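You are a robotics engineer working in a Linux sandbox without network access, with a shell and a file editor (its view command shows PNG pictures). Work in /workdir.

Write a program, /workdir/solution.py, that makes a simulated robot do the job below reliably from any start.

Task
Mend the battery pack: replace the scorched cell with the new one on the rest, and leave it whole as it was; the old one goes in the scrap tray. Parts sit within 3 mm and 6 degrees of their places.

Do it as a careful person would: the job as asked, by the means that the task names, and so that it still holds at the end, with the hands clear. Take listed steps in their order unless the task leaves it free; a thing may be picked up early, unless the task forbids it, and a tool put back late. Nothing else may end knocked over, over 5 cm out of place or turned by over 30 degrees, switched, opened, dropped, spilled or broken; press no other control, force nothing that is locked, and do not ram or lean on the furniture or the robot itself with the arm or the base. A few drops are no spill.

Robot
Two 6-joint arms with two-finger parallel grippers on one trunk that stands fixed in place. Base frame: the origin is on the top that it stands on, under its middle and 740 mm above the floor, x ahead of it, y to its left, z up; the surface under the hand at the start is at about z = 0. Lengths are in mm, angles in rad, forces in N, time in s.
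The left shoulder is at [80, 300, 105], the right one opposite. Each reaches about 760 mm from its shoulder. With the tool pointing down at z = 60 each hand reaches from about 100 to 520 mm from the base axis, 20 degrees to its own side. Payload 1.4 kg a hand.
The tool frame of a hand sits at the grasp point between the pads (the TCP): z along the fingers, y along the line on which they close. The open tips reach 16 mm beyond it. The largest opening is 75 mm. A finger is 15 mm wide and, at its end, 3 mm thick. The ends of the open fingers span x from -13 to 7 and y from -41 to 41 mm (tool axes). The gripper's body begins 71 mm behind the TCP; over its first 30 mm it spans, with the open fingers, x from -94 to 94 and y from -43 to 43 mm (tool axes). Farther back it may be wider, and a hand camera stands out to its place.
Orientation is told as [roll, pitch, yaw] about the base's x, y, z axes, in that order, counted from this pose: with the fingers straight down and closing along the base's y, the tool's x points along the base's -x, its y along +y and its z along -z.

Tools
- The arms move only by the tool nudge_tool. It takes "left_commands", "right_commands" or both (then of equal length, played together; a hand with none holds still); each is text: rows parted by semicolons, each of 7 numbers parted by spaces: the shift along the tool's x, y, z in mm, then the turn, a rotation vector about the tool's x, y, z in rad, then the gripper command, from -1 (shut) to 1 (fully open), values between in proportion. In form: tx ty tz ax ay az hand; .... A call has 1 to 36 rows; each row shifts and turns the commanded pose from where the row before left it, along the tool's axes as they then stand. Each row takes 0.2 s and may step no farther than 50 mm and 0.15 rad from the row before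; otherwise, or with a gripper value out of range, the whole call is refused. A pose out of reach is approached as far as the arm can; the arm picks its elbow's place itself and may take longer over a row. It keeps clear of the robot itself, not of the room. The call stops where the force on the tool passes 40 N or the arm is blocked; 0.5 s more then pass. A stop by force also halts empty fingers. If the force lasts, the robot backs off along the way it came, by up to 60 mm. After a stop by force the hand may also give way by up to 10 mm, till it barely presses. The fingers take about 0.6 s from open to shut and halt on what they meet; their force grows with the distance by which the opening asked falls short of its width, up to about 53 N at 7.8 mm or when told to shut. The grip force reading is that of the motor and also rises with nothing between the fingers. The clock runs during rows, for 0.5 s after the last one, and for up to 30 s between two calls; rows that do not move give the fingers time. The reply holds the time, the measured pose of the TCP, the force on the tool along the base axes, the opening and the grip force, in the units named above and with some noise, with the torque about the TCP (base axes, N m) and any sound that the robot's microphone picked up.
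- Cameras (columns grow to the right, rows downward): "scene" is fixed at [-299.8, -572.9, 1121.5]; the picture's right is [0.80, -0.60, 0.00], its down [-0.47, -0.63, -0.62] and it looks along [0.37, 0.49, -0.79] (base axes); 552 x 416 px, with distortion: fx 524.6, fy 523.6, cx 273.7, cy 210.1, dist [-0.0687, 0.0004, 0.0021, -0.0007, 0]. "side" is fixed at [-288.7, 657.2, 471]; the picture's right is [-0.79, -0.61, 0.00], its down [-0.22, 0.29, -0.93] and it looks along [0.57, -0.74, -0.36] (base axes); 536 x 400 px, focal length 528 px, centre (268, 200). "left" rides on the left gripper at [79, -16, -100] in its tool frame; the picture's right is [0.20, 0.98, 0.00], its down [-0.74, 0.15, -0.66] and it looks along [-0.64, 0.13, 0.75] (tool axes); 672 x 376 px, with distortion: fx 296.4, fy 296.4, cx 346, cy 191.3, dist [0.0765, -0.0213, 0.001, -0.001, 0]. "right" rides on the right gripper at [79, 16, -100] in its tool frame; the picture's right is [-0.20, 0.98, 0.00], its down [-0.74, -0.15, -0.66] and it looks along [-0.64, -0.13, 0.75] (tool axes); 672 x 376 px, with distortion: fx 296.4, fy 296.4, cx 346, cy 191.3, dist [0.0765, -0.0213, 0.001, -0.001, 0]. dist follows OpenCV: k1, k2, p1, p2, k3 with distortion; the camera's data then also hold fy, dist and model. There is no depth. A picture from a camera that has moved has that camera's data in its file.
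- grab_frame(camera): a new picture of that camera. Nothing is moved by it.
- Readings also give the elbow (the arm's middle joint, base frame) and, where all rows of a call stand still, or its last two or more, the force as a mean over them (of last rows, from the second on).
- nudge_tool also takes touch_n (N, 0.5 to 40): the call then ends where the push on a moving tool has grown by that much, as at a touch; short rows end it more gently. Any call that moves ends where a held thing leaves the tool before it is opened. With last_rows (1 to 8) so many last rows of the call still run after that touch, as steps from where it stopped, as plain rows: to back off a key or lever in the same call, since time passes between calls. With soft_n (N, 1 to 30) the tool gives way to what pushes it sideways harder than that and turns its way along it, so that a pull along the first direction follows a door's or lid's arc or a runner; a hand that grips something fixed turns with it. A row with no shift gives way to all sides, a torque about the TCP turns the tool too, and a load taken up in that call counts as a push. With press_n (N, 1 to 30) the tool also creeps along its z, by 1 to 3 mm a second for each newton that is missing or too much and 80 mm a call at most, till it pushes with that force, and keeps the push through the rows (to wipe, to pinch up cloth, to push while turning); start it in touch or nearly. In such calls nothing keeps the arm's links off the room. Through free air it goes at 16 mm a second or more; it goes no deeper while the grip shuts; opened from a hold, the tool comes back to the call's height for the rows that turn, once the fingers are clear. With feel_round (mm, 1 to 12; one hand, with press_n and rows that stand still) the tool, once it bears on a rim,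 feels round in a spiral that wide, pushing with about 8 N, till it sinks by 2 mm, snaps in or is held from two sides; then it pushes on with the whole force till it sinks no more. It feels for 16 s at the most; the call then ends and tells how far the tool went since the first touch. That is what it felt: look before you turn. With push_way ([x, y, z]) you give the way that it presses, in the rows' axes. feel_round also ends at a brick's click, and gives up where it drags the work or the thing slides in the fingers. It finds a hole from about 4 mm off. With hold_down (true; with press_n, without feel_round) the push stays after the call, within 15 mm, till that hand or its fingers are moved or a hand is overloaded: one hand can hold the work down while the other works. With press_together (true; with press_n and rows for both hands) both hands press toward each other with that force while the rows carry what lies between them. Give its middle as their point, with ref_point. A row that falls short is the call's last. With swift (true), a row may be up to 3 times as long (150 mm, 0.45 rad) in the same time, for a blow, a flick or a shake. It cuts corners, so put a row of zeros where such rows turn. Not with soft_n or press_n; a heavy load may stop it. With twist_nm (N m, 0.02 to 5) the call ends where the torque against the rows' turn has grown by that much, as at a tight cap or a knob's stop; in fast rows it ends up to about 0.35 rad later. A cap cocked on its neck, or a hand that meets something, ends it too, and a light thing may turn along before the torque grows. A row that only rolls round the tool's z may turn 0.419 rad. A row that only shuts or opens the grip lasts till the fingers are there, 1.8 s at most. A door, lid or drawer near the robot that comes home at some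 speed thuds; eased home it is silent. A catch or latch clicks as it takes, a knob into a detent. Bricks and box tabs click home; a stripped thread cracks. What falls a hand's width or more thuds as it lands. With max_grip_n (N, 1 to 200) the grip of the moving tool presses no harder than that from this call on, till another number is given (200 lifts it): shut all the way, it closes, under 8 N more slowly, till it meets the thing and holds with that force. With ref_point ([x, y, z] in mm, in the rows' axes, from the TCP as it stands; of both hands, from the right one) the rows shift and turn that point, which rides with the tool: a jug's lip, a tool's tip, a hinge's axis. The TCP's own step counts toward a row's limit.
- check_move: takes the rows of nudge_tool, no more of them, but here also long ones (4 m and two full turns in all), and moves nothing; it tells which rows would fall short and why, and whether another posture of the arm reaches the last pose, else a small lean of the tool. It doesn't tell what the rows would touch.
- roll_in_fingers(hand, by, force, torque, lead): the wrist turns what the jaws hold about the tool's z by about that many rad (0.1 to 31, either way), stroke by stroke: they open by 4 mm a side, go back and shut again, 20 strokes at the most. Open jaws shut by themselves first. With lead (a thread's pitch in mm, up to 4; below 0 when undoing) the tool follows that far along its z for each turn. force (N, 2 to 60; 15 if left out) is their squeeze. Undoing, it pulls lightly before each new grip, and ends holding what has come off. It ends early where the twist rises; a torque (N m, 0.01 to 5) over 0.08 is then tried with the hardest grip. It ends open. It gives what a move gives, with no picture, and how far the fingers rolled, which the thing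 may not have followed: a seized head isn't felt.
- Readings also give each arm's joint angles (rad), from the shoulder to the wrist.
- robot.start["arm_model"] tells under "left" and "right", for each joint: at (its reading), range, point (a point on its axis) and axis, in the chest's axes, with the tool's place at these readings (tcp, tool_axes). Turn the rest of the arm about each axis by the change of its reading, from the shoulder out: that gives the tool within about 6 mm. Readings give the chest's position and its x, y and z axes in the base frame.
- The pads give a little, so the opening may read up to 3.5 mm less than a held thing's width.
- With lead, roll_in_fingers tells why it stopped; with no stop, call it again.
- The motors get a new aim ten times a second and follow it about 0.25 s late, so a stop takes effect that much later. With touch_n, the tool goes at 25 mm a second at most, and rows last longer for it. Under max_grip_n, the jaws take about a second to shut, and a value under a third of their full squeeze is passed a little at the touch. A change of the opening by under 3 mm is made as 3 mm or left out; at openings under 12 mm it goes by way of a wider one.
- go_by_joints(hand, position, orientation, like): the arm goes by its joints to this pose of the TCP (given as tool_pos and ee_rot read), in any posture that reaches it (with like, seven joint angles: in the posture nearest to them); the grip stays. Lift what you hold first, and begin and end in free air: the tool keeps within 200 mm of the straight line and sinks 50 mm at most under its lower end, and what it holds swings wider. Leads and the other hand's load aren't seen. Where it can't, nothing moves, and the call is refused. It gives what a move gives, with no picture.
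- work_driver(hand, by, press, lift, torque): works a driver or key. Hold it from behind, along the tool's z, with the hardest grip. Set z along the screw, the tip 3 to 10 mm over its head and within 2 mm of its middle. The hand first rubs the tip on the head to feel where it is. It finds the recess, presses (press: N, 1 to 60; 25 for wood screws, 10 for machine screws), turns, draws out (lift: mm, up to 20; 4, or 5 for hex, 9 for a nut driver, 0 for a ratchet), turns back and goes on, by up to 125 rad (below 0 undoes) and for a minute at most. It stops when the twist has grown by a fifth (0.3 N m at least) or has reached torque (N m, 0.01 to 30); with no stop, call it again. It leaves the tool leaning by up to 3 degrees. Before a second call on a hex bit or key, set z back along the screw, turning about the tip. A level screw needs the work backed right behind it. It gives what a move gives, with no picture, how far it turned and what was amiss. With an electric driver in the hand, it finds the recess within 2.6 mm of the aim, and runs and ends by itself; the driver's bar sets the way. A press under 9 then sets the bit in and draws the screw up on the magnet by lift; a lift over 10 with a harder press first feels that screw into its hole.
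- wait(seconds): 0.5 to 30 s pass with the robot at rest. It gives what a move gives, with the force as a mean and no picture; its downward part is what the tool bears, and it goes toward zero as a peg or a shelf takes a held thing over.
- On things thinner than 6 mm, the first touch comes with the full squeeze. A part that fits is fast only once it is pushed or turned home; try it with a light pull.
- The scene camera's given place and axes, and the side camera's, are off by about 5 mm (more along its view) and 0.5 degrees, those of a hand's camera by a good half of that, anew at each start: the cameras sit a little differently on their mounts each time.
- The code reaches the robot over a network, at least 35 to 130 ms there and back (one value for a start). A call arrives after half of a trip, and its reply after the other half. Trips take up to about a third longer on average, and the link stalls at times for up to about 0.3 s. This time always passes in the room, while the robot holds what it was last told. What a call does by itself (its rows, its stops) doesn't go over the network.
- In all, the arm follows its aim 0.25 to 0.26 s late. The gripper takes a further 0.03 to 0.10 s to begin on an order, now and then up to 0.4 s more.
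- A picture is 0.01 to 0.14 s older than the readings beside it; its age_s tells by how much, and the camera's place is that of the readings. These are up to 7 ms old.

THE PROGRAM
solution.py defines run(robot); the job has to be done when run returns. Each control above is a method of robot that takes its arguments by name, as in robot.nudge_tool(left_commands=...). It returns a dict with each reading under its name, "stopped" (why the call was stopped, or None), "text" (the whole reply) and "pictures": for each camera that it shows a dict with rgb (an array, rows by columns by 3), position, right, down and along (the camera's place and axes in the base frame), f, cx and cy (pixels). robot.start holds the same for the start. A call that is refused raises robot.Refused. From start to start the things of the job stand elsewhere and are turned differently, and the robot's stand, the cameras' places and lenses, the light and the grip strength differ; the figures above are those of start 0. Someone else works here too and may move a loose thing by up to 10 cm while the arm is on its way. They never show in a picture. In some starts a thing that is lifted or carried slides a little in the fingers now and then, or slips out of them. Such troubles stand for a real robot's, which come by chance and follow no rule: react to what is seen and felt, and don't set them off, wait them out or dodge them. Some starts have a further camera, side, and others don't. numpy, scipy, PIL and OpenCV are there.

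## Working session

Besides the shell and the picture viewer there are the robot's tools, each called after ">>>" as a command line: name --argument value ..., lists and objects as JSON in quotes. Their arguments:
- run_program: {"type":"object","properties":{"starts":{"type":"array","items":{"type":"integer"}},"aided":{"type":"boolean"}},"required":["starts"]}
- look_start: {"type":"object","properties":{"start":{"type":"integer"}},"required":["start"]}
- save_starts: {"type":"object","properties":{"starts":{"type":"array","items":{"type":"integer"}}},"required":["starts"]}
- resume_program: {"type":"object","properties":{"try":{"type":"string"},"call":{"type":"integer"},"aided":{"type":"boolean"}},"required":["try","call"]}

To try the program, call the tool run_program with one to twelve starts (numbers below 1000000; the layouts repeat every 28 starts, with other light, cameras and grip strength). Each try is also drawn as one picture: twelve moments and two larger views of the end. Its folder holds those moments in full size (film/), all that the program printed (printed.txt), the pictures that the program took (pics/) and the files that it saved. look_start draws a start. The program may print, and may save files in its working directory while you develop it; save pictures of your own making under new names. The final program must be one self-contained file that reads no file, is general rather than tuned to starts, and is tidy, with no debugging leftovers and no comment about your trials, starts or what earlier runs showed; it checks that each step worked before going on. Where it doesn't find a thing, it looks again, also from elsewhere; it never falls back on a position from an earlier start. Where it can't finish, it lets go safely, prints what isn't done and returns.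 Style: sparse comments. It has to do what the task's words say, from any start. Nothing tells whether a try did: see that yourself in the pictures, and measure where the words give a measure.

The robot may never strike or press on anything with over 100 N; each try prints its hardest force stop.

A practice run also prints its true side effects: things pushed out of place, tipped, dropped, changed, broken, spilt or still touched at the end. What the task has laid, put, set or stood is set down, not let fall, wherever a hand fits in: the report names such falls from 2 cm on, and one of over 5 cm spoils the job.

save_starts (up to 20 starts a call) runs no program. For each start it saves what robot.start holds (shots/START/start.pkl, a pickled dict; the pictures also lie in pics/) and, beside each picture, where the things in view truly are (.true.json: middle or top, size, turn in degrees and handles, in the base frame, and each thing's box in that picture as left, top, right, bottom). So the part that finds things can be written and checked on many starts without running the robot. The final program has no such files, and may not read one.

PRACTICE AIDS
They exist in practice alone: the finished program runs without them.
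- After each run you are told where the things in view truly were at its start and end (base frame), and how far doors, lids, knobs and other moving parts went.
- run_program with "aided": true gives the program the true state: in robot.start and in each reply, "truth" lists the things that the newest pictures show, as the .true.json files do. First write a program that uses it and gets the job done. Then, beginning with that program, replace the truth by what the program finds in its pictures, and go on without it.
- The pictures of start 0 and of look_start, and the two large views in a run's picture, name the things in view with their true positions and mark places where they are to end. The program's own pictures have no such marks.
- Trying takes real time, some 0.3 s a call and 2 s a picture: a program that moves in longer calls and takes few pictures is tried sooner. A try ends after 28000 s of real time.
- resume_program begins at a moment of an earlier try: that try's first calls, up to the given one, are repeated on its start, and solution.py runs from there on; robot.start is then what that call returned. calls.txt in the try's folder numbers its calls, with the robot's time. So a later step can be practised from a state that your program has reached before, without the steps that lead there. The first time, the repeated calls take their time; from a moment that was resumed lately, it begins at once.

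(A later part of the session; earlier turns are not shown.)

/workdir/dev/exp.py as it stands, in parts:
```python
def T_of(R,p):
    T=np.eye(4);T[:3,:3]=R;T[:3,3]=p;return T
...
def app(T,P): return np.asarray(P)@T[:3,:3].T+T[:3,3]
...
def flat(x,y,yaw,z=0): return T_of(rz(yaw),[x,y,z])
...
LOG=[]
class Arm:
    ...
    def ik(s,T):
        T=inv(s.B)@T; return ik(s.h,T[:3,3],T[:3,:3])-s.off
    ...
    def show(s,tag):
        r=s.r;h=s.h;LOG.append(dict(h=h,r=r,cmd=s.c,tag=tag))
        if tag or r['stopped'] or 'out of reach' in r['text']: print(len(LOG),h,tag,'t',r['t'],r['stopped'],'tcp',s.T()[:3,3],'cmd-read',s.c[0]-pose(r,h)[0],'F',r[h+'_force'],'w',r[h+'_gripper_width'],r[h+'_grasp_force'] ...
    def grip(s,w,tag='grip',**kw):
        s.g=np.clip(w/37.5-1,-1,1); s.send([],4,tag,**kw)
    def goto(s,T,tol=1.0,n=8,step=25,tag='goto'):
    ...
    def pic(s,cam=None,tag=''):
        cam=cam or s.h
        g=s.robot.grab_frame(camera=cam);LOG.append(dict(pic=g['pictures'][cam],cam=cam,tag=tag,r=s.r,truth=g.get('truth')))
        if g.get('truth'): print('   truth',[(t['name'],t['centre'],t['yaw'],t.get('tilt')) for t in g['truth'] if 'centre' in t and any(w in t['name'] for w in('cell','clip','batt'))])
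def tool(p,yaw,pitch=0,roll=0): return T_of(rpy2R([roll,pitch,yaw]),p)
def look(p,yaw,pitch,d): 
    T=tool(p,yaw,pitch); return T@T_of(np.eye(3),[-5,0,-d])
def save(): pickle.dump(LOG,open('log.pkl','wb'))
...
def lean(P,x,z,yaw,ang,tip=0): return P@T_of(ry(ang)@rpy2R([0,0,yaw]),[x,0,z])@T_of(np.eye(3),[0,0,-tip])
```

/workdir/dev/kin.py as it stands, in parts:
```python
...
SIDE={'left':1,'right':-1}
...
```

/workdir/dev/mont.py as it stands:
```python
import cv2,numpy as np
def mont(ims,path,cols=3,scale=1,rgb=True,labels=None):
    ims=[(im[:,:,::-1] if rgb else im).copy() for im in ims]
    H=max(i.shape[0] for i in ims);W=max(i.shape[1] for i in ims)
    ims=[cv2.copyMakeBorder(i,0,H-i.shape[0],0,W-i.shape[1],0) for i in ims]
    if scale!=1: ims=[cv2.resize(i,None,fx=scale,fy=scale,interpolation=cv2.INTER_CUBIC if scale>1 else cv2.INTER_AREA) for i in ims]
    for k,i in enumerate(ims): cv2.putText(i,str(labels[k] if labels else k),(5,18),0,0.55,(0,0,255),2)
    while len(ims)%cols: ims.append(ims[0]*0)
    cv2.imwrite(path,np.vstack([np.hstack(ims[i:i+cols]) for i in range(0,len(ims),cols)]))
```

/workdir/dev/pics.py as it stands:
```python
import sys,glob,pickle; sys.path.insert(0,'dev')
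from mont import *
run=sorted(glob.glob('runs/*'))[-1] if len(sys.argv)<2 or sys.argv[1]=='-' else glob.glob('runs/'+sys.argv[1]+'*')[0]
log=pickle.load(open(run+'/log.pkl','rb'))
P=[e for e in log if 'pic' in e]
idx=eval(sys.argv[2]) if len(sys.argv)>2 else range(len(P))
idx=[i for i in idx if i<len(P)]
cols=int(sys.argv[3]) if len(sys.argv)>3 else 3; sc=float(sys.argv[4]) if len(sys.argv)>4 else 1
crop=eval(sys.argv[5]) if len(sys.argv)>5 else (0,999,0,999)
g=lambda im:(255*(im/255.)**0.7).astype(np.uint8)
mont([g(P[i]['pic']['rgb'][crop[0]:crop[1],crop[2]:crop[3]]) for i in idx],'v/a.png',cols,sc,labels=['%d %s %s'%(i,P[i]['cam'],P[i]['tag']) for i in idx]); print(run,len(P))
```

>>> resume_program --try "runs/009_start1" --call 38 --aided true

```text
start 1: the program ran to its end; ended at 118 s after 36 calls; force stops 0; side effects: pack lid is still touched; picture: runs/010_start1/film.png
truly, at the start (base frame, mm): battery shell middle [221.0, -15.0, 8.0], turned -35.0 degrees; cell middle [72.0, 129.0, 9.0], turned 25.0 degrees; battery lid middle [217.0, -20.0, 15.0], turned -35.0 degrees; lid clip middle [132.0, 39.0, 15.0], turned -35.0 degrees; lid clip middle [303.0, -79.0, 15.0], turned -35.0 degrees; scrap tray top [286.0, -288.0, 4.0], turned -125.0 degrees; scrap tray middle [286.0, -288.0, 14.0], turned -125.0 degrees; rest middle [270.0, 260.0, 7.0], turned -90.0 degrees; leaflet middle [523.0, -34.0, 133.0], turned -89.0 degrees; orange keycap middle [231.0, 522.0, 12.0], turned -90.0 degrees; switch plate middle [350.0, 580.0, 16.0], turned -90.0 degrees; thumb nut middle [290.0, 580.0, 12.0], turned 0.0 degrees; keycap board middle [265.0, 580.0, 7.0], turned -90.0 degrees; red keycap middle [173.0, 522.0, 12.0], turned -90.0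 degrees; purple keycap middle [231.0, 580.0, 12.0], turned -90.0 degrees; blue keycap middle [173.0, 580.0, 12.0], turned -90.0 degrees
truly, at the end (base frame, mm): battery shell middle [221.0, -16.0, 8.0], turned -33.0 degrees; cell middle [72.0, 129.0, 9.0], turned 25.0 degrees; battery lid middle [217.0, -21.0, 17.0], turned -33.0 degrees; lid clip middle [210.0, 84.0, 13.0], turned -35.0 degrees; lid clip middle [262.0, -135.0, 13.0], turned -35.0 degrees; scrap tray top [286.0, -288.0, 4.0], turned -125.0 degrees; rest middle [270.0, 260.0, 7.0], turned -90.0 degrees; scrap tray middle [286.0, -288.0, 14.0], turned -125.0 degrees; leaflet middle [523.0, -34.0, 133.0], turned -89.0 degrees; red keycap middle [173.0, 522.0, 12.0], turned -90.0 degrees; orange keycap middle [231.0, 522.0, 12.0], turned -90.0 degrees; blue keycap middle [173.0, 580.0, 12.0], turned -90.0 degrees; purple keycap middle [231.0, 580.0, 12.0], turned -90.0 degrees; keycap board middle [265.0, 580.0, 7.0], turned -90.0 degrees; thumb nut middle [290.0, 580.0, 12.0], turned 0.0 degrees; switch plate middle [350.0, 580.0, 16.0], turned -90.0 degrees
ne tcp [209.3  86.3  59.2] cmd-read [-0.  -4.6 10.6] F [-0.3, -1.3, -3.8] w 40.1 58.9 []
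25 left goto it0 t 94.0 None tcp [208.2  84.7  22.3] cmd-read [-0.9  0.8 -7.3] F [0.2, 0.2, 2.0] w 40.1 58.6 []
26 left grip t 95.7 None tcp [208.5  85.1  21.9] cmd-read [-1.2  0.7 -6.9] F [0.0, 1.1, 1.9] w 60.2 0.0 []
28 left goto t 98.0 None tcp [202.4  91.9  99.5] cmd-read [-1.8 -3.7 10.3] F [1.0, 1.0, -3.4] w 60.2 0.1 []
30 left goto t 100.4 None tcp [199.  229.8 127.4] cmd-read [ 1.2 -1.5  5.3] F [-2.6, -0.3, -2.8] w 60.2 0.1 []
31 left grip t 102.0 None tcp [198.6 230.  127.6] cmd-read [ 1.5 -1.6  5. ] F [-2.1, -0.7, -1.4] w 75.1 0.0 []
32 right grip t 103.8 None tcp [272.4 -56.9 104.5] cmd-read [ 4.7 -4.  -1.2] F [-3.3, -2.0, -1.3] w 74.8 0.0 []
35 right goto it1 t 109.0 None tcp [218.7 -19.9  68.4] cmd-read [ 0.7 -2.9  8.1] F [2.5, 1.9, -1.0] w 74.8 0.0 []
   truth [('battery shell', [218.0, -20.0, 8.0], -32.0, 0), ('cell', [72.0, 129.0, 9.0], 25.0, 0), ('battery lid', [214.0, -26.0, 15.0], -32.0, 0), ('lid clip', [210.0, 84.0, 13.0], -35.0, 0), ('lid clip', [262.0, -135.0, 13.0], -35.0, 0)]
39 right goto it1 t 111.7 None tcp [218.8 -19.4  31.1] cmd-read [ 1.4  2.1 -5.5] F [-0.5, -1.0, 1.6] w 74.8 0.0 []
40 right grip t 113.5 None tcp [217.8 -20.3  31.1] cmd-read [ 2.3  3.1 -5.6] F [-1.3, -1.3, 2.7] w 33.3 58.6 []
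   truth [('battery shell', [221.0, -16.0, 8.0], -33.0, 0), ('cell', [72.0, 129.0, 9.0], 25.0, 0), ('battery lid', [218.0, -21.0, 15.0], -33.0, 0), ('lid clip', [210.0, 84.0, 13.0], -35.0, 0), ('lid clip', [262.0, -135.0, 13.0], -35.0, 0)]
42 right push [0, 0, 2] da [0. 0. 0. 0. 0. 0.] t 115.0 None tcp [217.6 -20.5  31.7] cmd-read [-0.1  3.7  6.6] F [-0.6, -1.0, -1.5] w 33.3 58.6 []
43 right push [0, 0, 4] da [-0. -1. -0.  2.  1. -1.] t 116.4 None tcp [217.2 -20.6  31.9] cmd-read [-0.2  6.5 12.3] F [-0.4, -0.9, -2.8] w 33.3 58.8 []
44 right push [0, 0, 6] da [-0. -2. -1.  4.  2. -1.] t 117.8 None tcp [216.3 -20.   33.6] cmd-read [ 0.1  7.9 16. ] F [-0.6, 0.1, -3.5] w 33.3 59.1 []
   truth [('battery shell', [221.0, -16.0, 8.0], -33.0, 0), ('cell', [72.0, 129.0, 9.0], 25.0, 0), ('battery lid', [217.0, -21.0, 17.0], -33.0, 0), ('lid clip', [210.0, 84.0, 13.0], -35.0, 0), ('lid clip', [262.0, -135.0, 13.0], -35.0, 0)]
   truth [('battery shell', [221.0, -16.0, 8.0], -33.0, 0), ('cell', [72.0, 129.0, 9.0], 25.0, 0), ('battery lid', [217.0, -21.0, 17.0], -33.0, 0), ('lid clip', [210.0, 84.0, 13.0], -35.0, 0), ('lid clip', [262.0, -135.0, 13.0], -35.0, 0)]
```

```bash
cd /workdir; cut -c1-230 runs/010_start1/printed.txt | sed -n '1,22p'; python3 dev/pics.py - "[0,1,2]" 2 1
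```

```text
/workdir/runs/010_start1 True ['.link', 'solution.py', 'printed.txt']
2 right goto t 67.8 None tcp [273.1 -58.4 104.6] cmd-read [-1.9  4.8  0.3] F [-2.8, -2.8, -1.0] w 0.0 45.7 []
6 right goto it2 t 71.1 None tcp [224.  -24.2  74.3] cmd-read [-1.1  3.5  8.7] F [1.6, 1.7, -1.9] w 0.0 45.1 []
10 right goto it2 t 74.7 None tcp [206.9 -11.6  42.6] cmd-read [-5.9  1.9 -8. ] F [0.4, 0.4, 1.4] w 0.0 45.4 []
11 right push [0, 0, -15] da [0. 0. 0. 0. 0. 0.] t 76.5 None tcp [210.5 -11.1  35.7] cmd-read [ 15.9  -6.4 -32.5] F [-0.9, -1.0, 11.8] w 0.0 45.9 []
12 right push [0, 0, -32] da [ -1.   5.  15. -32. -12.  -2.] t 78.3 None tcp [210.6 -10.6  33.2] cmd-read [ 35.9 -13.7 -67.2] F [-2.6, -1.4, 27.9] w 0.0 46.0 []
13 left push [0, 0, 8] da [0. 0. 0. 0. 0. 0.] t 79.7 None tcp [132.3  39.2  24.7] cmd-read [  3.4 -24.4  23.6] F [0.2, 0.9, -8.3] w 40.1 58.7 []
14 left push [0, 0, 10] da [ 2. -2. -3. -1.  4.  3.] t 81.1 None tcp [132.8  39.2  24.8] cmd-read [  3.8 -28.7  28.2] F [0.3, 1.2, -12.3] w 40.1 59.6 []
15 left push [0, 0, 12] da [ 3. -2. -3. -1.  5.  2.] t 82.5 None tcp [133.2  39.2  25.2] cmd-read [  4.4 -33.2  32.7] F [0.4, -0.2, -13.2] w 40.1 59.5 []
16 left push [0, 0, 14] da [ 5. -4. -3. -1.  3.  2.] t 83.9 None tcp [133.2  39.1  25.3] cmd-read [  5.2 -37.3  37.4] F [0.7, -0.1, -14.4] w 40.1 58.8 []
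17 left push [0, 0, 16] da [ 5. -4. -4. -1.  4.  3.] t 85.3 None tcp [137.8  34.4  37.7] cmd-read [  1.2 -37.1  29.7] F [0.7, 3.5, -3.9] w 40.1 59.5 ['heard: pop']
18 right push [0, 0, -10] da [0. 0. 0. 0. 0. 0.] t 87.1 None tcp [209.4 -11.   35.5] cmd-read [ 13.4  -4.6 -30.3] F [1.7, -0.3, 14.9] w 0.0 45.0 []
19 right push [0, 0, 0] da [ 0. -4. -1.  8.  4. -2.] t 88.9 None tcp [208.5 -11.1  37.3] cmd-read [ 2.6  1.1 -2.7] F [0.0, -0.2, 2.9] w 0.0 45.4 []
21 right goto t 90.7 None tcp [271.7 -56.2 104.9] cmd-read [ 5.4 -4.7 -1.4] F [-5.0, -2.5, -2.3] w 0.0 45.1 []
23 left goto t 92.5 None tcp [209.3  86.3  59.2] cmd-read [-0.  -4.6 10.6] F [-0.3, -1.3, -3.8] w 40.1 58.9 []
25 left goto it0 t 94.0 None tcp [208.2  84.7  22.3] cmd-read [-0.9  0.8 -7.3] F [0.2, 0.2, 2.0] w 40.1 58.6 []
26 left grip t 95.7 None tcp [208.5  85.1  21.9] cmd-read [-1.2  0.7 -6.9] F [0.0, 1.1, 1.9] w 60.2 0.0 []
28 left goto t 98.0 None tcp [202.4  91.9  99.5] cmd-read [-1.8 -3.7 10.3] F [1.0, 1.0, -3.4] w 60.2 0.1 []
30 left goto t 100.4 None tcp [199.  229.8 127.4] cmd-read [ 1.2 -1.5  5.3] F [-2.6, -0.3, -2.8] w 60.2 0.1 []
31 left grip t 102.0 None tcp [198.6 230.  127.6] cmd-read [ 1.5 -1.6  5. ] F [-2.1, -0.7, -1.4] w 75.1 0.0 []
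32 right grip t 103.8 None tcp [272.4 -56.9 104.5] cmd-read [ 4.7 -4.  -1.2] F [-3.3, -2.0, -1.3] w 74.8 0.0 []
35 right goto it1 t 109.0 None tcp [218.7 -19.9  68.4] cmd-read [ 0.7 -2.9  8.1] F [2.5, 1.9, -1.0] w 74.8 0.0 []
runs/010_start1 4
```

View /workdir/v/a.png

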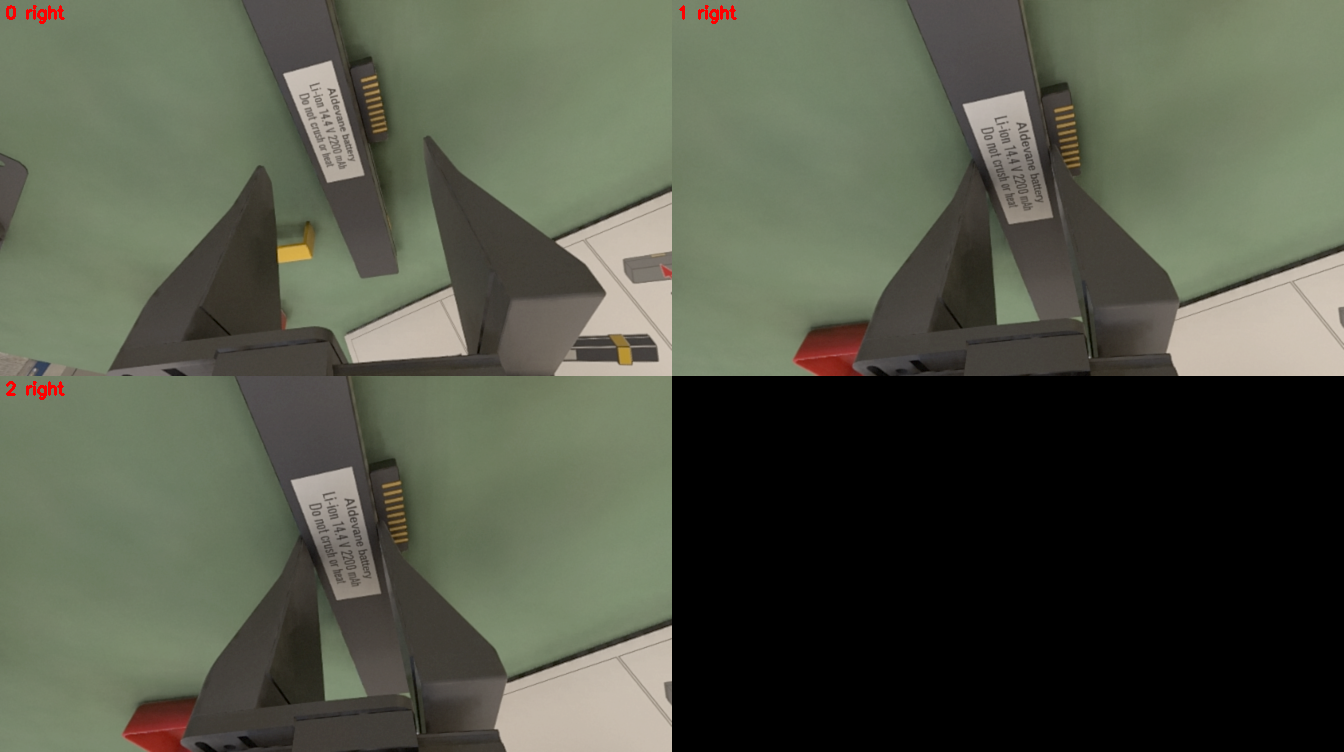

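```bash
cd /workdir; tail -3 runs/010_start1/calls.txt; cat >> dev/exp.py <<'E'
def resume(run,arms,t=1e9):
    log=pickle.load(open('/workdir/runs/%s/log.pkl'%run,'rb'))
    for A in arms:
        for e in log:
            if e.get('h')==A.h and e['r']['t']<=t+.01: A.c=e['cmd']; A.g=e.get('g',A.g)
        LOG.append(dict(h=A.h,r=A.r,cmd=A.c,g=A.g,tag=''))
E
sed -i 's/LOG.append(dict(h=h,r=r,cmd=s.c,tag=tag))/LOG.append(dict(h=h,r=r,cmd=s.c,g=s.g,tag=tag))/' dev/exp.py
cat > dev/e4.py <<'E'
def run(robot):
    L,R=Arm(robot,'left'),Arm(robot,'right')
    R.g=-1;L.g=1
    resume('010_start1',(L,R))
    P=flat(217.5,-21,np.radians(-33))
    try:
        R.goto(lean(P,0,60,0,0),n=0,step=8);R.pic()
        Q=P@flat(0,70,0)
        R.goto(lean(P,0,90,0,0),n=0)
        R.goto(lean(P@flat(60,75,0),0,90,0,0),n=0);R.pic()
        R.goto(lean(P@flat(60,75,0),0,25,0,0),1.5,n=3,step=10)
        R.grip(75)
        R.goto(lean(P@flat(60,75,0),0,90,0,0),n=0)
        R.goto(look(app(P,[60,0,10]),np.radians(-33),0,70),n=0);R.pic()
        R.goto(look(app(P,[60,0,10]),np.radians(57),0,60),n=0);R.pic()
        R.goto(look(app(P,[-50,0,10]),np.radians(57),0,60),n=0);R.pic()
        R.goto(look(app(P,[0,0,10]),np.radians(57),-.4,130),n=0);R.pic()
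        R.goto(lean(P@flat(110,-40,0),0,30,np.pi/2,0),n=0);R.pic()
    finally: save()
E
cat dev/kin.py dev/exp.py dev/e4.py > solution.py
```

```text
72 117.8 s nudge_tool
73 117.9 s grab_frame
74 118.0 s grab_frame
```

>>> resume_program --try "runs/010_start1" --call 74 --aided true

```text
start 1: the program ran to its end; ended at 143 s after 21 calls; force stops 0; side effects: none; picture: runs/011_start1/film.png
truly, at the start (base frame, mm): battery shell middle [221.0, -15.0, 8.0], turned -35.0 degrees; cell middle [72.0, 129.0, 9.0], turned 25.0 degrees; battery lid middle [217.0, -20.0, 15.0], turned -35.0 degrees; lid clip middle [132.0, 39.0, 15.0], turned -35.0 degrees; lid clip middle [303.0, -79.0, 15.0], turned -35.0 degrees; scrap tray top [286.0, -288.0, 4.0], turned -125.0 degrees; scrap tray middle [286.0, -288.0, 14.0], turned -125.0 degrees; rest middle [270.0, 260.0, 7.0], turned -90.0 degrees; leaflet middle [523.0, -34.0, 133.0], turned -89.0 degrees; orange keycap middle [231.0, 522.0, 12.0], turned -90.0 degrees; switch plate middle [350.0, 580.0, 16.0], turned -90.0 degrees; thumb nut middle [290.0, 580.0, 12.0], turned 0.0 degrees; keycap board middle [265.0, 580.0, 7.0], turned -90.0 degrees; red keycap middle [173.0, 522.0, 12.0], turned -90.0 degrees; purple keycap middle [231.0, 580.0, 12.0], turned -90.0 degrees; blue keycap middle [173.0, 580.0, 12.0], turned -90.0 degrees
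truly, at the end (base frame, mm): battery shell middle [221.0, -16.0, 8.0], turned -33.0 degrees; cell middle [131.0, 35.0, 12.0], turned -33.0 degrees; cell middle [189.0, -2.0, 12.0], turned -33.0 degrees; cell middle [72.0, 129.0, 9.0], turned 25.0 degrees; cell middle [304.0, -77.0, 12.0], turned -33.0 degrees; battery lid middle [284.0, -6.0, 17.0], turned -35.0 degrees; lid clip middle [215.0, 88.0, 13.0], turned -46.0 degrees; lid clip middle [262.0, -135.0, 13.0], turned -35.0 degrees; scorched cell middle [246.0, -40.0, 12.0], turned -33.0 degrees; scrap tray top [286.0, -288.0, 4.0], turned -125.0 degrees; rest middle [270.0, 260.0, 7.0], turned -90.0 degrees; scrap tray middle [286.0, -288.0, 14.0], turned -125.0 degrees; leaflet middle [524.0, -34.0, 133.0], turned -89.0 degrees; red keycap middle [173.0, 522.0, 12.0], turned -90.0 degrees; orange keycap middle [231.0, 522.0, 12.0], turned -90.0 degrees; blue keycap middle [173.0, 580.0, 12.0], turned -90.0 degrees
ht goto t 132.5 None tcp [271.3 -56.2  78.1] cmd-read [ 2.6 -2.3  4.5] F [3.5, 3.5, 1.5] w 75.1 0.0 []
   truth [('battery shell', [221.0, -16.0, 8.0], -33.0, 0), ('cell', [72.0, 129.0, 9.0], 25.0, 0), ('cell', [304.0, -77.0, 12.0], -33.0, 0), ('battery lid', [284.0, -6.0, 17.0], -35.0, 90), ('lid clip', [215.0, 88.0, 13.0], -46.0, 0), ('lid clip', [262.0, -135.0, 13.0], -35.0, 0), ('scorched cell', [246.0, -40.0, 12.0], -33.0, 0)]
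23 right goto t 136.6 None tcp [270.1 -49.7  72.4] cmd-read [-0.7  1.7 -2.8] F [0.5, -0.2, 1.5] w 75.1 0.0 []
   truth [('battery shell', [221.0, -16.0, 8.0], -33.0, 0), ('cell', [131.0, 35.0, 12.0], -33.0, 0), ('cell', [189.0, -2.0, 12.0], -33.0, 0), ('cell', [72.0, 129.0, 9.0], 25.0, 0), ('cell', [304.0, -77.0, 12.0], -33.0, 0), ('battery lid', [284.0, -6.0, 17.0], -35.0, 90), ('lid clip', [215.0, 88.0, 13.0], -46.0, 0), ('lid clip', [262.0, -135.0, 13.0], -35.0, 0), ('scorched cell', [246.0, -40.0, 12.0], -33.0, 0)]
26 right goto t 138.7 None tcp [179.2   9.5  71.1] cmd-read [-4.   3.2 -1.1] F [-1.7, -5.4, -1.5] w 75.1 0.1 []
   truth [('battery shell', [221.0, -16.0, 8.0], -33.0, 0), ('cell', [131.0, 35.0, 12.0], -33.0, 0), ('cell', [189.0, -2.0, 12.0], -33.0, 0), ('cell', [72.0, 129.0, 9.0], 25.0, 0), ('cell', [304.0, -77.0, 12.0], -33.0, 0), ('battery lid', [284.0, -6.0, 17.0], -35.0, 90), ('lid clip', [215.0, 88.0, 13.0], -46.0, 0), ('lid clip', [262.0, -135.0, 13.0], -35.0, 0), ('scorched cell', [246.0, -40.0, 12.0], -33.0, 0)]
29 right goto t 140.6 None tcp [188.7 -59.6 133.9] cmd-read [ 2.9  0.3 -0.3] F [0.1, 3.1, 1.9] w 75.1 0.1 []
   truth [('battery shell', [221.0, -16.0, 8.0], -33.0, 0), ('cell', [131.0, 35.0, 12.0], -33.0, 0), ('cell', [189.0, -2.0, 12.0], -33.0, 0), ('cell', [72.0, 129.0, 9.0], 25.0, 0), ('cell', [304.0, -77.0, 12.0], -33.0, 0), ('battery lid', [284.0, -6.0, 17.0], -35.0, 90), ('lid clip', [215.0, 88.0, 13.0], -46.0, 0), ('lid clip', [262.0, -135.0, 13.0], -35.0, 0), ('scorched cell', [246.0, -40.0, 12.0], -33.0, 0)]
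32 right goto t 142.9 None tcp [ 287.  -114.4   29.1] cmd-read [ 5.1 -3.3  1.1] F [-4.2, -3.3, 0.4] w 75.1 0.1 []
   truth [('battery shell', [221.0, -16.0, 8.0], -33.0, 0), ('cell', [189.0, -2.0, 12.0], -33.0, 0), ('cell', [72.0, 129.0, 9.0], 25.0, 0), ('cell', [304.0, -77.0, 12.0], -33.0, 0), ('battery lid', [284.0, -6.0, 17.0], -35.0, 90), ('lid clip', [215.0, 88.0, 13.0], -46.0, 0), ('lid clip', [262.0, -135.0, 13.0], -35.0, 0), ('scorched cell', [246.0, -40.0, 12.0], -33.0, 0)]
```

```bash
cd /workdir; python3 dev/pics.py - "[0,1,2,3,4,5]" 2 1
```

```text
runs/011_start1 7
```

View /workdir/v/a.png

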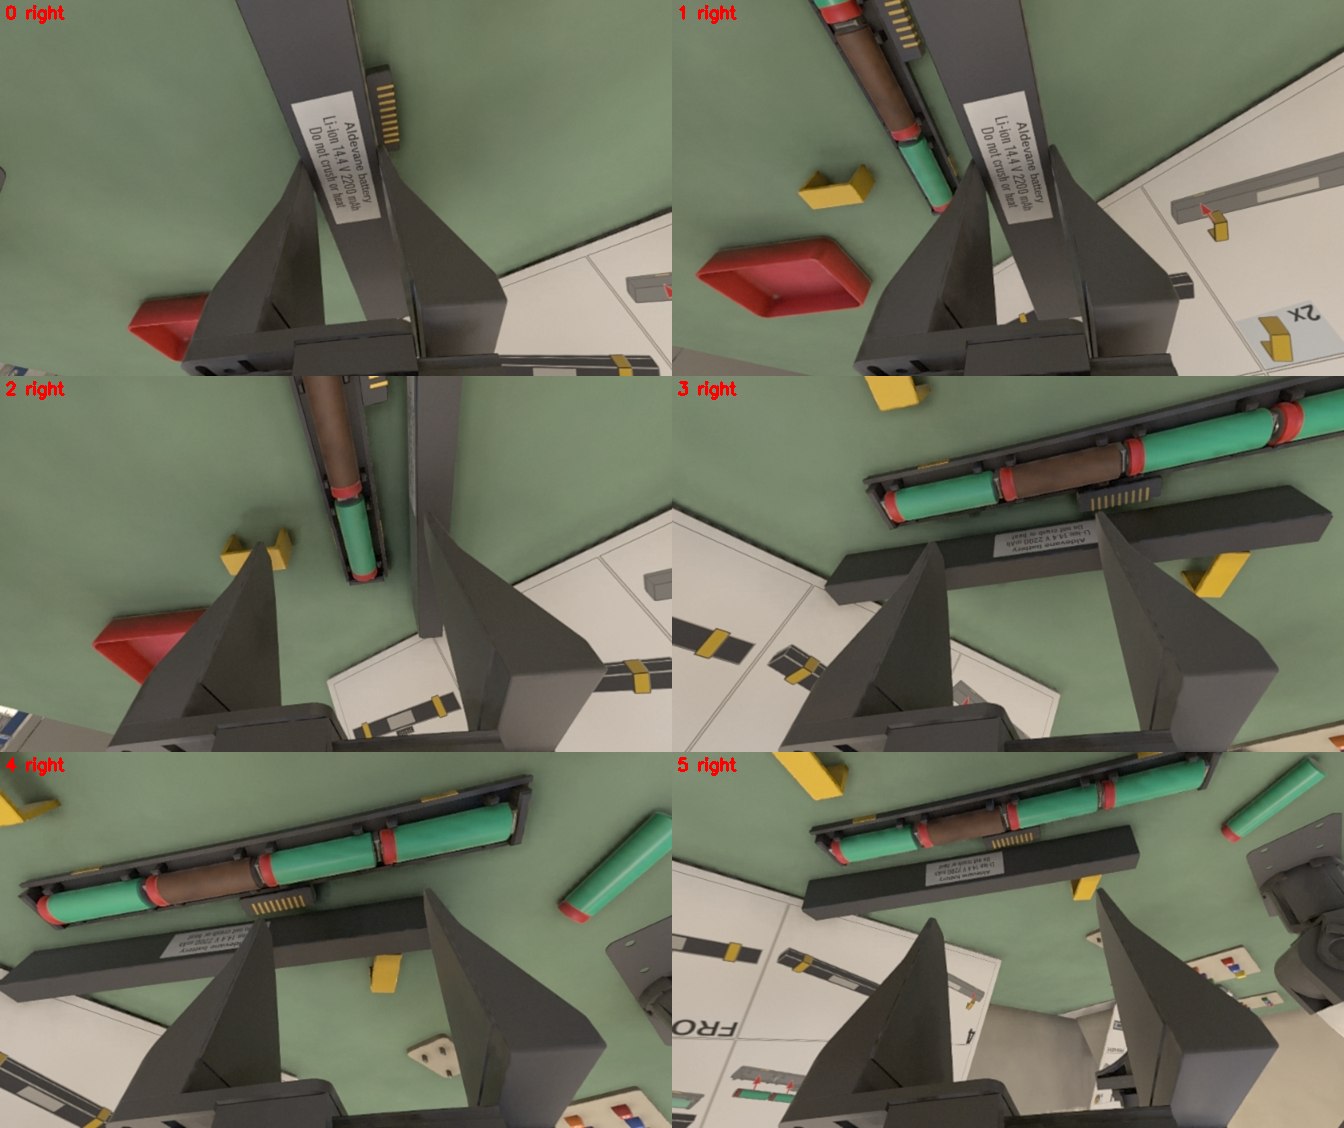

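```bash
cd /workdir; python3 - <<'E'
import pickle,cv2,numpy as np
log=pickle.load(open('runs/011_start1/log.pkl','rb'));P=[e for e in log if 'pic' in e]
g=lambda im:(255*(im/255.)**0.5).astype(np.uint8)
a=cv2.resize(g(P[3]['pic']['rgb'][20:170,180:620]),None,fx=3,fy=3,interpolation=cv2.INTER_CUBIC)
b=cv2.resize(g(P[6]['pic']['rgb'][0:200,100:640]),None,fx=1320/540,fy=1320/540,interpolation=cv2.INTER_CUBIC)
cv2.imwrite('v/a.png',np.vstack([a,b])[...,::-1])
print([t for t in P[3]['truth'] if 'scorch' in t['name'] or 'lid'==t['name'][-3:]])
E
```

```text
[{'name': 'battery lid', 'centre': [284.0, -6.0, 17.0], 'size': [296.0, 34.0, 19.0], 'yaw': -35.0, 'tilt': 90, 'foot_top_z': [0.0, 34.0]}, {'name': 'scorched cell', 'centre': [246.0, -40.0, 12.0], 'size': [65.0, 18.0, 18.0], 'yaw': -33.0, 'tilt': 0, 'foot_top_z': [3.0, 21.0]}]
```

View /workdir/v/a.png

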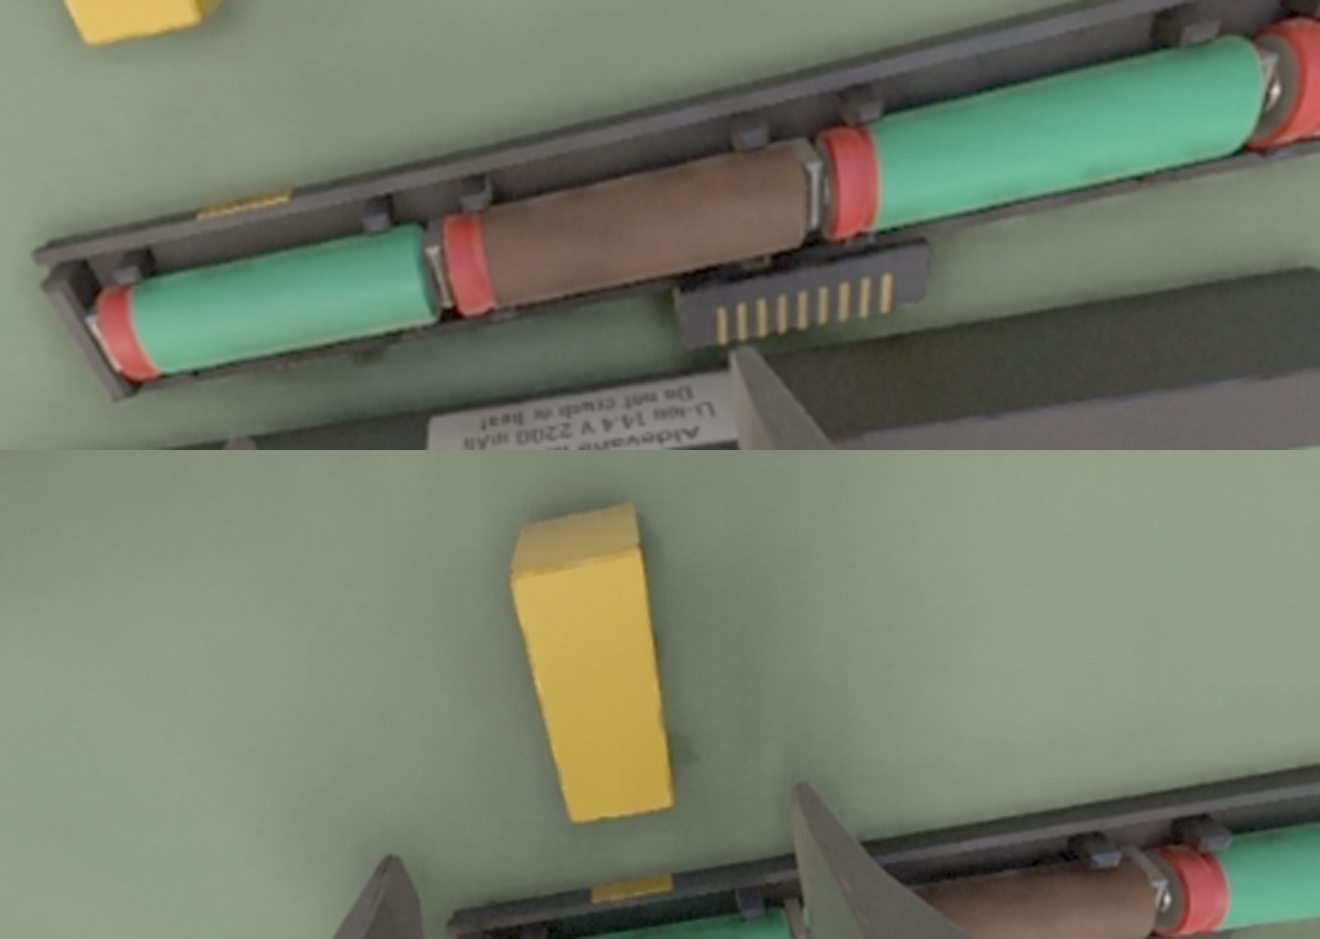

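```bash
cd /workdir; cat >> dev/exp.py <<'E'
def near(h,p,yaw,pitch,D,roll=0):
    s=-SIDE[h]; o=np.array([79,16*s,-100])+D*np.array([-.37,-.076*s,.926])
    return tool(p,yaw,pitch,roll)@T_of(np.eye(3),-o)
E
cat > dev/e5.py <<'E'
def run(robot):
    L,R=Arm(robot,'left'),Arm(robot,'right')
    resume('011_start1',(L,R))
    P=flat(217.5,-21,np.radians(-33)); d=np.radians
    try:
        R.goto(lean(P@flat(110,-40,0),0,90,np.pi/2,0),n=0)
        for p,yaw,pit,D in [([69,0,25],57,-.9,85),([135,0,25],57,-.9,85),([20,0,25],57,-.9,85),([20,0,25],57,-.4,130),([120,0,20],57,.3,160),([135,0,25],-20,-.5,110)]:
            R.goto(near('right',app(P,p),d(yaw),pit,D),n=0);R.pic()
        R.goto(tool([250,-250,130],0),n=0)
        Q=flat(284,-6,d(-35))
        L.goto(tool([300,120,150],d(-125)),n=0)
        for p,yaw,pit,D in [([0,10,20],-125,.3,175),([-100,10,20],-125,.4,175),([-120,10,20],-90,.4,175)]:
            L.goto(near('left',app(Q,p),d(yaw),pit,D),n=0);L.pic()
        L.goto(tool([200,230,130],0),n=0)
    finally: save()
E
cat dev/kin.py dev/exp.py dev/e5.py > solution.py; tail -1 runs/011_start1/calls.txt
python3 - <<'E'
exec(open('solution.py').read())
P=flat(217.5,-21,np.radians(-33)); d=np.radians;Q=flat(284,-6,d(-35))
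for h,PP,l in (('right',P,[([69,0,25],57,-.9,85),([135,0,25],57,-.9,85),([20,0,25],57,-.9,85),([20,0,25],57,-.4,130),([120,0,20],57,.3,160),([135,0,25],-20,-.5,110)]),('left',Q,[([0,10,20],-125,.3,175),([-100,10,20],-125,.4,175),([-120,10,20],-90,.4,175)])):
  for p,yaw,pit,D in l:
    T=near(h,app(PP,p),d(yaw),pit,D); print(h,T[:3,3],app(T,[0,0,16]),np.degrees(ik(h,T[:3,3],T[:3,:3])))
E
```

```text
95 143.0 s grab_frame
right [308.6 -25.   49. ] [315.4 -14.5  39.1] [44.4 -4.6 50.6 -6.9  9.8 -7.9]
right [363.9 -60.9  49. ] [370.7 -50.4  39.1] [ 31.6   0.3  45.4  -4.4  19.6 -16.4]
right [267.5   1.7  49. ] [274.3  12.2  39.1] [54.9 -6.1 52.1 -7.6  1.6 -1.3]
right [250.6 -18.   55.8] [254.  -12.8  41.1] [55.9  5.7 25.  36.4  0.4 -1. ]
right [339.4 -60.6  60.2] [336.8 -64.6  44.9] [ 43.8  51.  -38.6  94.3  -3.9 -12.6]
right [ 358.9 -112.9   45. ] [ 366.1 -115.5   31. ] [ 37.7  10.8  21.8  41.2 -23.9  54.2]
left [273.6 -25.5  75.1] [276.3 -21.7  59.8] [-68.   40.6 -24.2  83.2  14.3  55.7]
left [188.6  27.5  71.6] [192.2  32.6  56.9] [-79.2  27.4   0.3  78.7  16.2  43.4]
left [194.1  33.7  71.6] [194.1  40.   56.9] [-70.1  35.6 -12.   88.1   7.6  18.4]
```

```bash
cd /workdir; sed -i 's/-.9,85)/-.9,95)/g; s/57,.3,160/57,.12,165/; s/-90,.4,175/-90,.3,175/' dev/e5.py; cat dev/kin.py dev/exp.py dev/e5.py > solution.py
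```

```text
(no output)
```

>>> resume_program --try "runs/011_start1" --call 95 --aided true

```text
start 1: the program ran to its end; ended at 177 s after 22 calls; force stops 0; side effects: none; picture: runs/012_start1/film.png
truly, at the start (base frame, mm): battery shell middle [221.0, -15.0, 8.0], turned -35.0 degrees; cell middle [72.0, 129.0, 9.0], turned 25.0 degrees; battery lid middle [217.0, -20.0, 15.0], turned -35.0 degrees; lid clip middle [132.0, 39.0, 15.0], turned -35.0 degrees; lid clip middle [303.0, -79.0, 15.0], turned -35.0 degrees; scrap tray top [286.0, -288.0, 4.0], turned -125.0 degrees; scrap tray middle [286.0, -288.0, 14.0], turned -125.0 degrees; rest middle [270.0, 260.0, 7.0], turned -90.0 degrees; leaflet middle [523.0, -34.0, 133.0], turned -89.0 degrees; orange keycap middle [231.0, 522.0, 12.0], turned -90.0 degrees; switch plate middle [350.0, 580.0, 16.0], turned -90.0 degrees; thumb nut middle [290.0, 580.0, 12.0], turned 0.0 degrees; keycap board middle [265.0, 580.0, 7.0], turned -90.0 degrees; red keycap middle [173.0, 522.0, 12.0], turned -90.0 degrees; purple keycap middle [231.0, 580.0, 12.0], turned -90.0 degrees; blue keycap middle [173.0, 580.0, 12.0], turned -90.0 degrees
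truly, at the end (base frame, mm): battery shell middle [221.0, -16.0, 8.0], turned -33.0 degrees; cell middle [131.0, 35.0, 12.0], turned -33.0 degrees; cell middle [189.0, -2.0, 12.0], turned -33.0 degrees; cell middle [72.0, 129.0, 9.0], turned 25.0 degrees; cell middle [304.0, -77.0, 12.0], turned -33.0 degrees; battery lid middle [289.0, -6.0, 17.0], turned -34.0 degrees; lid clip middle [283.0, 151.0, 13.0], turned -47.0 degrees; lid clip middle [262.0, -135.0, 13.0], turned -35.0 degrees; scorched cell middle [246.0, -40.0, 12.0], turned -33.0 degrees; scrap tray top [286.0, -288.0, 4.0], turned -125.0 degrees; scrap tray middle [286.0, -288.0, 14.0], turned -125.0 degrees; rest middle [270.0, 260.0, 7.0], turned -90.0 degrees; red keycap middle [173.0, 522.0, 12.0], turned -90.0 degrees; orange keycap middle [231.0, 522.0, 12.0], turned -90.0 degrees; leaflet middle [524.0, -34.0, 133.0], turned -89.0 degrees; blue keycap middle [173.0, 580.0, 12.0], turned -90.0 degrees
3.0, 0), ('battery lid', [283.0, -6.0, 17.0], -35.0, 90), ('lid clip', [215.0, 88.0, 13.0], -46.0, 0), ('lid clip', [262.0, -135.0, 13.0], -35.0, 0), ('scorched cell', [246.0, -40.0, 12.0], -33.0, 0)]
21 right goto t 158.7 None tcp [ 355.  -112.    41.7] cmd-read [ 5.4 -1.3  7.4] F [4.3, 2.0, 0.2] w 75.1 0.0 []
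   truth [('battery shell', [221.0, -16.0, 8.0], -33.0, 0), ('cell', [72.0, 129.0, 9.0], 25.0, 0), ('cell', [304.0, -77.0, 12.0], -33.0, 0), ('battery lid', [289.0, -6.0, 17.0], -34.0, 90), ('lid clip', [215.0, 88.0, 13.0], -46.0, 0), ('lid clip', [262.0, -135.0, 13.0], -35.0, 0)]
24 right goto t 161.3 None tcp [ 249.4 -250.4  130.3] cmd-read [0.  1.5 7.8] F [1.4, 0.8, -3.1] w 75.1 0.1 []
26 left goto t 166.5 None tcp [299.8 120.9 148.7] cmd-read [ 0.2 -2.9  1.5] F [-2.7, 3.4, -4.1] w 75.1 0.0 []
28 left goto t 168.7 None tcp [272.7 -25.5  76. ] cmd-read [ 1.3 -0.5 -0.9] F [-2.1, 5.7, -1.5] w 75.1 0.2 []
   truth [('battery shell', [221.0, -16.0, 8.0], -33.0, 0), ('cell', [131.0, 35.0, 12.0], -33.0, 0), ('cell', [189.0, -2.0, 12.0], -33.0, 0), ('cell', [72.0, 129.0, 9.0], 25.0, 0), ('cell', [304.0, -77.0, 12.0], -33.0, 0), ('battery lid', [289.0, -6.0, 17.0], -34.0, 90), ('lid clip', [215.0, 88.0, 13.0], -46.0, 0), ('lid clip', [262.0, -135.0, 13.0], -35.0, 0), ('scorched cell', [246.0, -40.0, 12.0], -33.0, 0)]
31 left goto t 170.4 None tcp [187.9  32.1  70.8] cmd-read [ 0.8 -2.1  5.5] F [2.3, -5.0, 0.4] w 75.1 0.1 []
   truth [('battery shell', [221.0, -16.0, 8.0], -33.0, 0), ('cell', [131.0, 35.0, 12.0], -33.0, 0), ('cell', [189.0, -2.0, 12.0], -33.0, 0), ('cell', [72.0, 129.0, 9.0], 25.0, 0), ('cell', [304.0, -77.0, 12.0], -33.0, 0), ('battery lid', [289.0, -6.0, 17.0], -34.0, 90), ('lid clip', [272.0, 141.0, 13.0], -47.0, 0), ('lid clip', [262.0, -135.0, 13.0], -35.0, 0), ('scorched cell', [246.0, -40.0, 12.0], -33.0, 0)]
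34 left goto t 172.7 None tcp [194.9  41.   75.1] cmd-read [-0.5 -7.6  8.3] F [-0.1, 1.1, -1.3] w 75.1 0.1 []
   truth [('battery shell', [221.0, -16.0, 8.0], -33.0, 0), ('cell', [131.0, 35.0, 12.0], -33.0, 0), ('cell', [189.0, -2.0, 12.0], -33.0, 0), ('cell', [72.0, 129.0, 9.0], 25.0, 0), ('cell', [304.0, -77.0, 12.0], -33.0, 0), ('battery lid', [289.0, -6.0, 17.0], -34.0, 90), ('lid clip', [283.0, 151.0, 13.0], -47.0, 0), ('lid clip', [262.0, -135.0, 13.0], -35.0, 0), ('scorched cell', [246.0, -40.0, 12.0], -33.0, 0)]
37 left goto t 176.8 None tcp [201.1 231.3 131.9] cmd-read [-8.7 -1.3 -1.8] F [2.7, -1.6, 1.3] w 75.1 0.0 []
```

```bash
cd /workdir; sed -i 's/\*\*0.7/**0.5/' dev/pics.py; python3 dev/pics.py - "[0,1,2,3,4,5,6,7]" 2 1 "(0,230,0,672)"
```

```text
runs/012_start1 9
```

View /workdir/v/a.png

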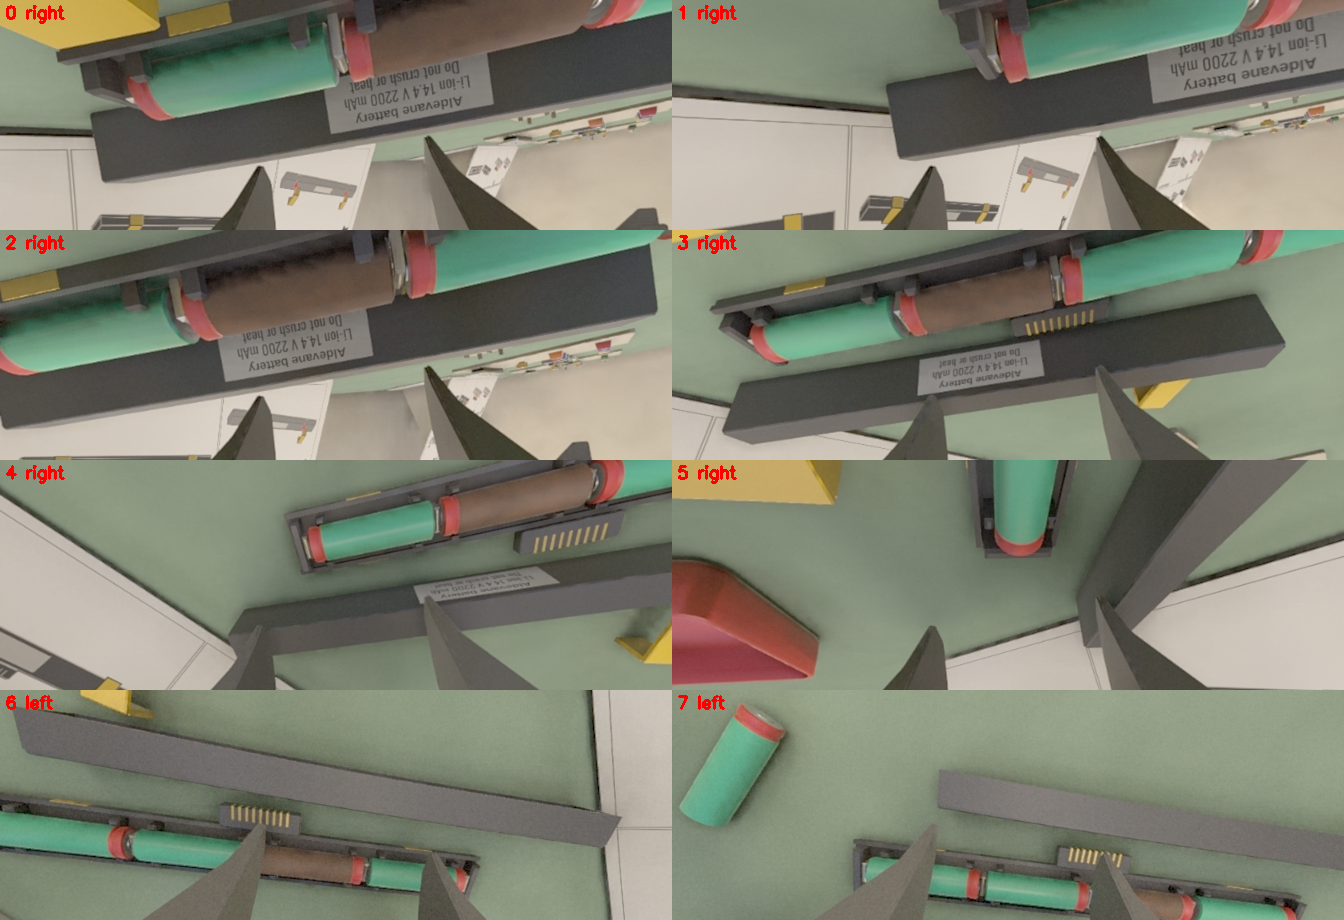

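```bash
cd /workdir; python3 - <<'E'
import pickle,cv2,numpy as np
log=pickle.load(open('runs/012_start1/log.pkl','rb'));P=[e for e in log if 'pic' in e]
g=lambda im:(255*np.clip(im/170.,0,1)**0.55).astype(np.uint8)
c=lambda i,y,x,h=120,w=165:cv2.resize(g(P[i]['pic']['rgb'][y:y+h,x:x+w]),None,fx=4,fy=4,interpolation=cv2.INTER_CUBIC)
cv2.imwrite('v/a.png',np.vstack([np.hstack([c(0,10,50),c(4,20,275)]),np.hstack([c(5,0,265),c(2,0,310)])])[...,::-1])
E
```

```text
(no output)
```

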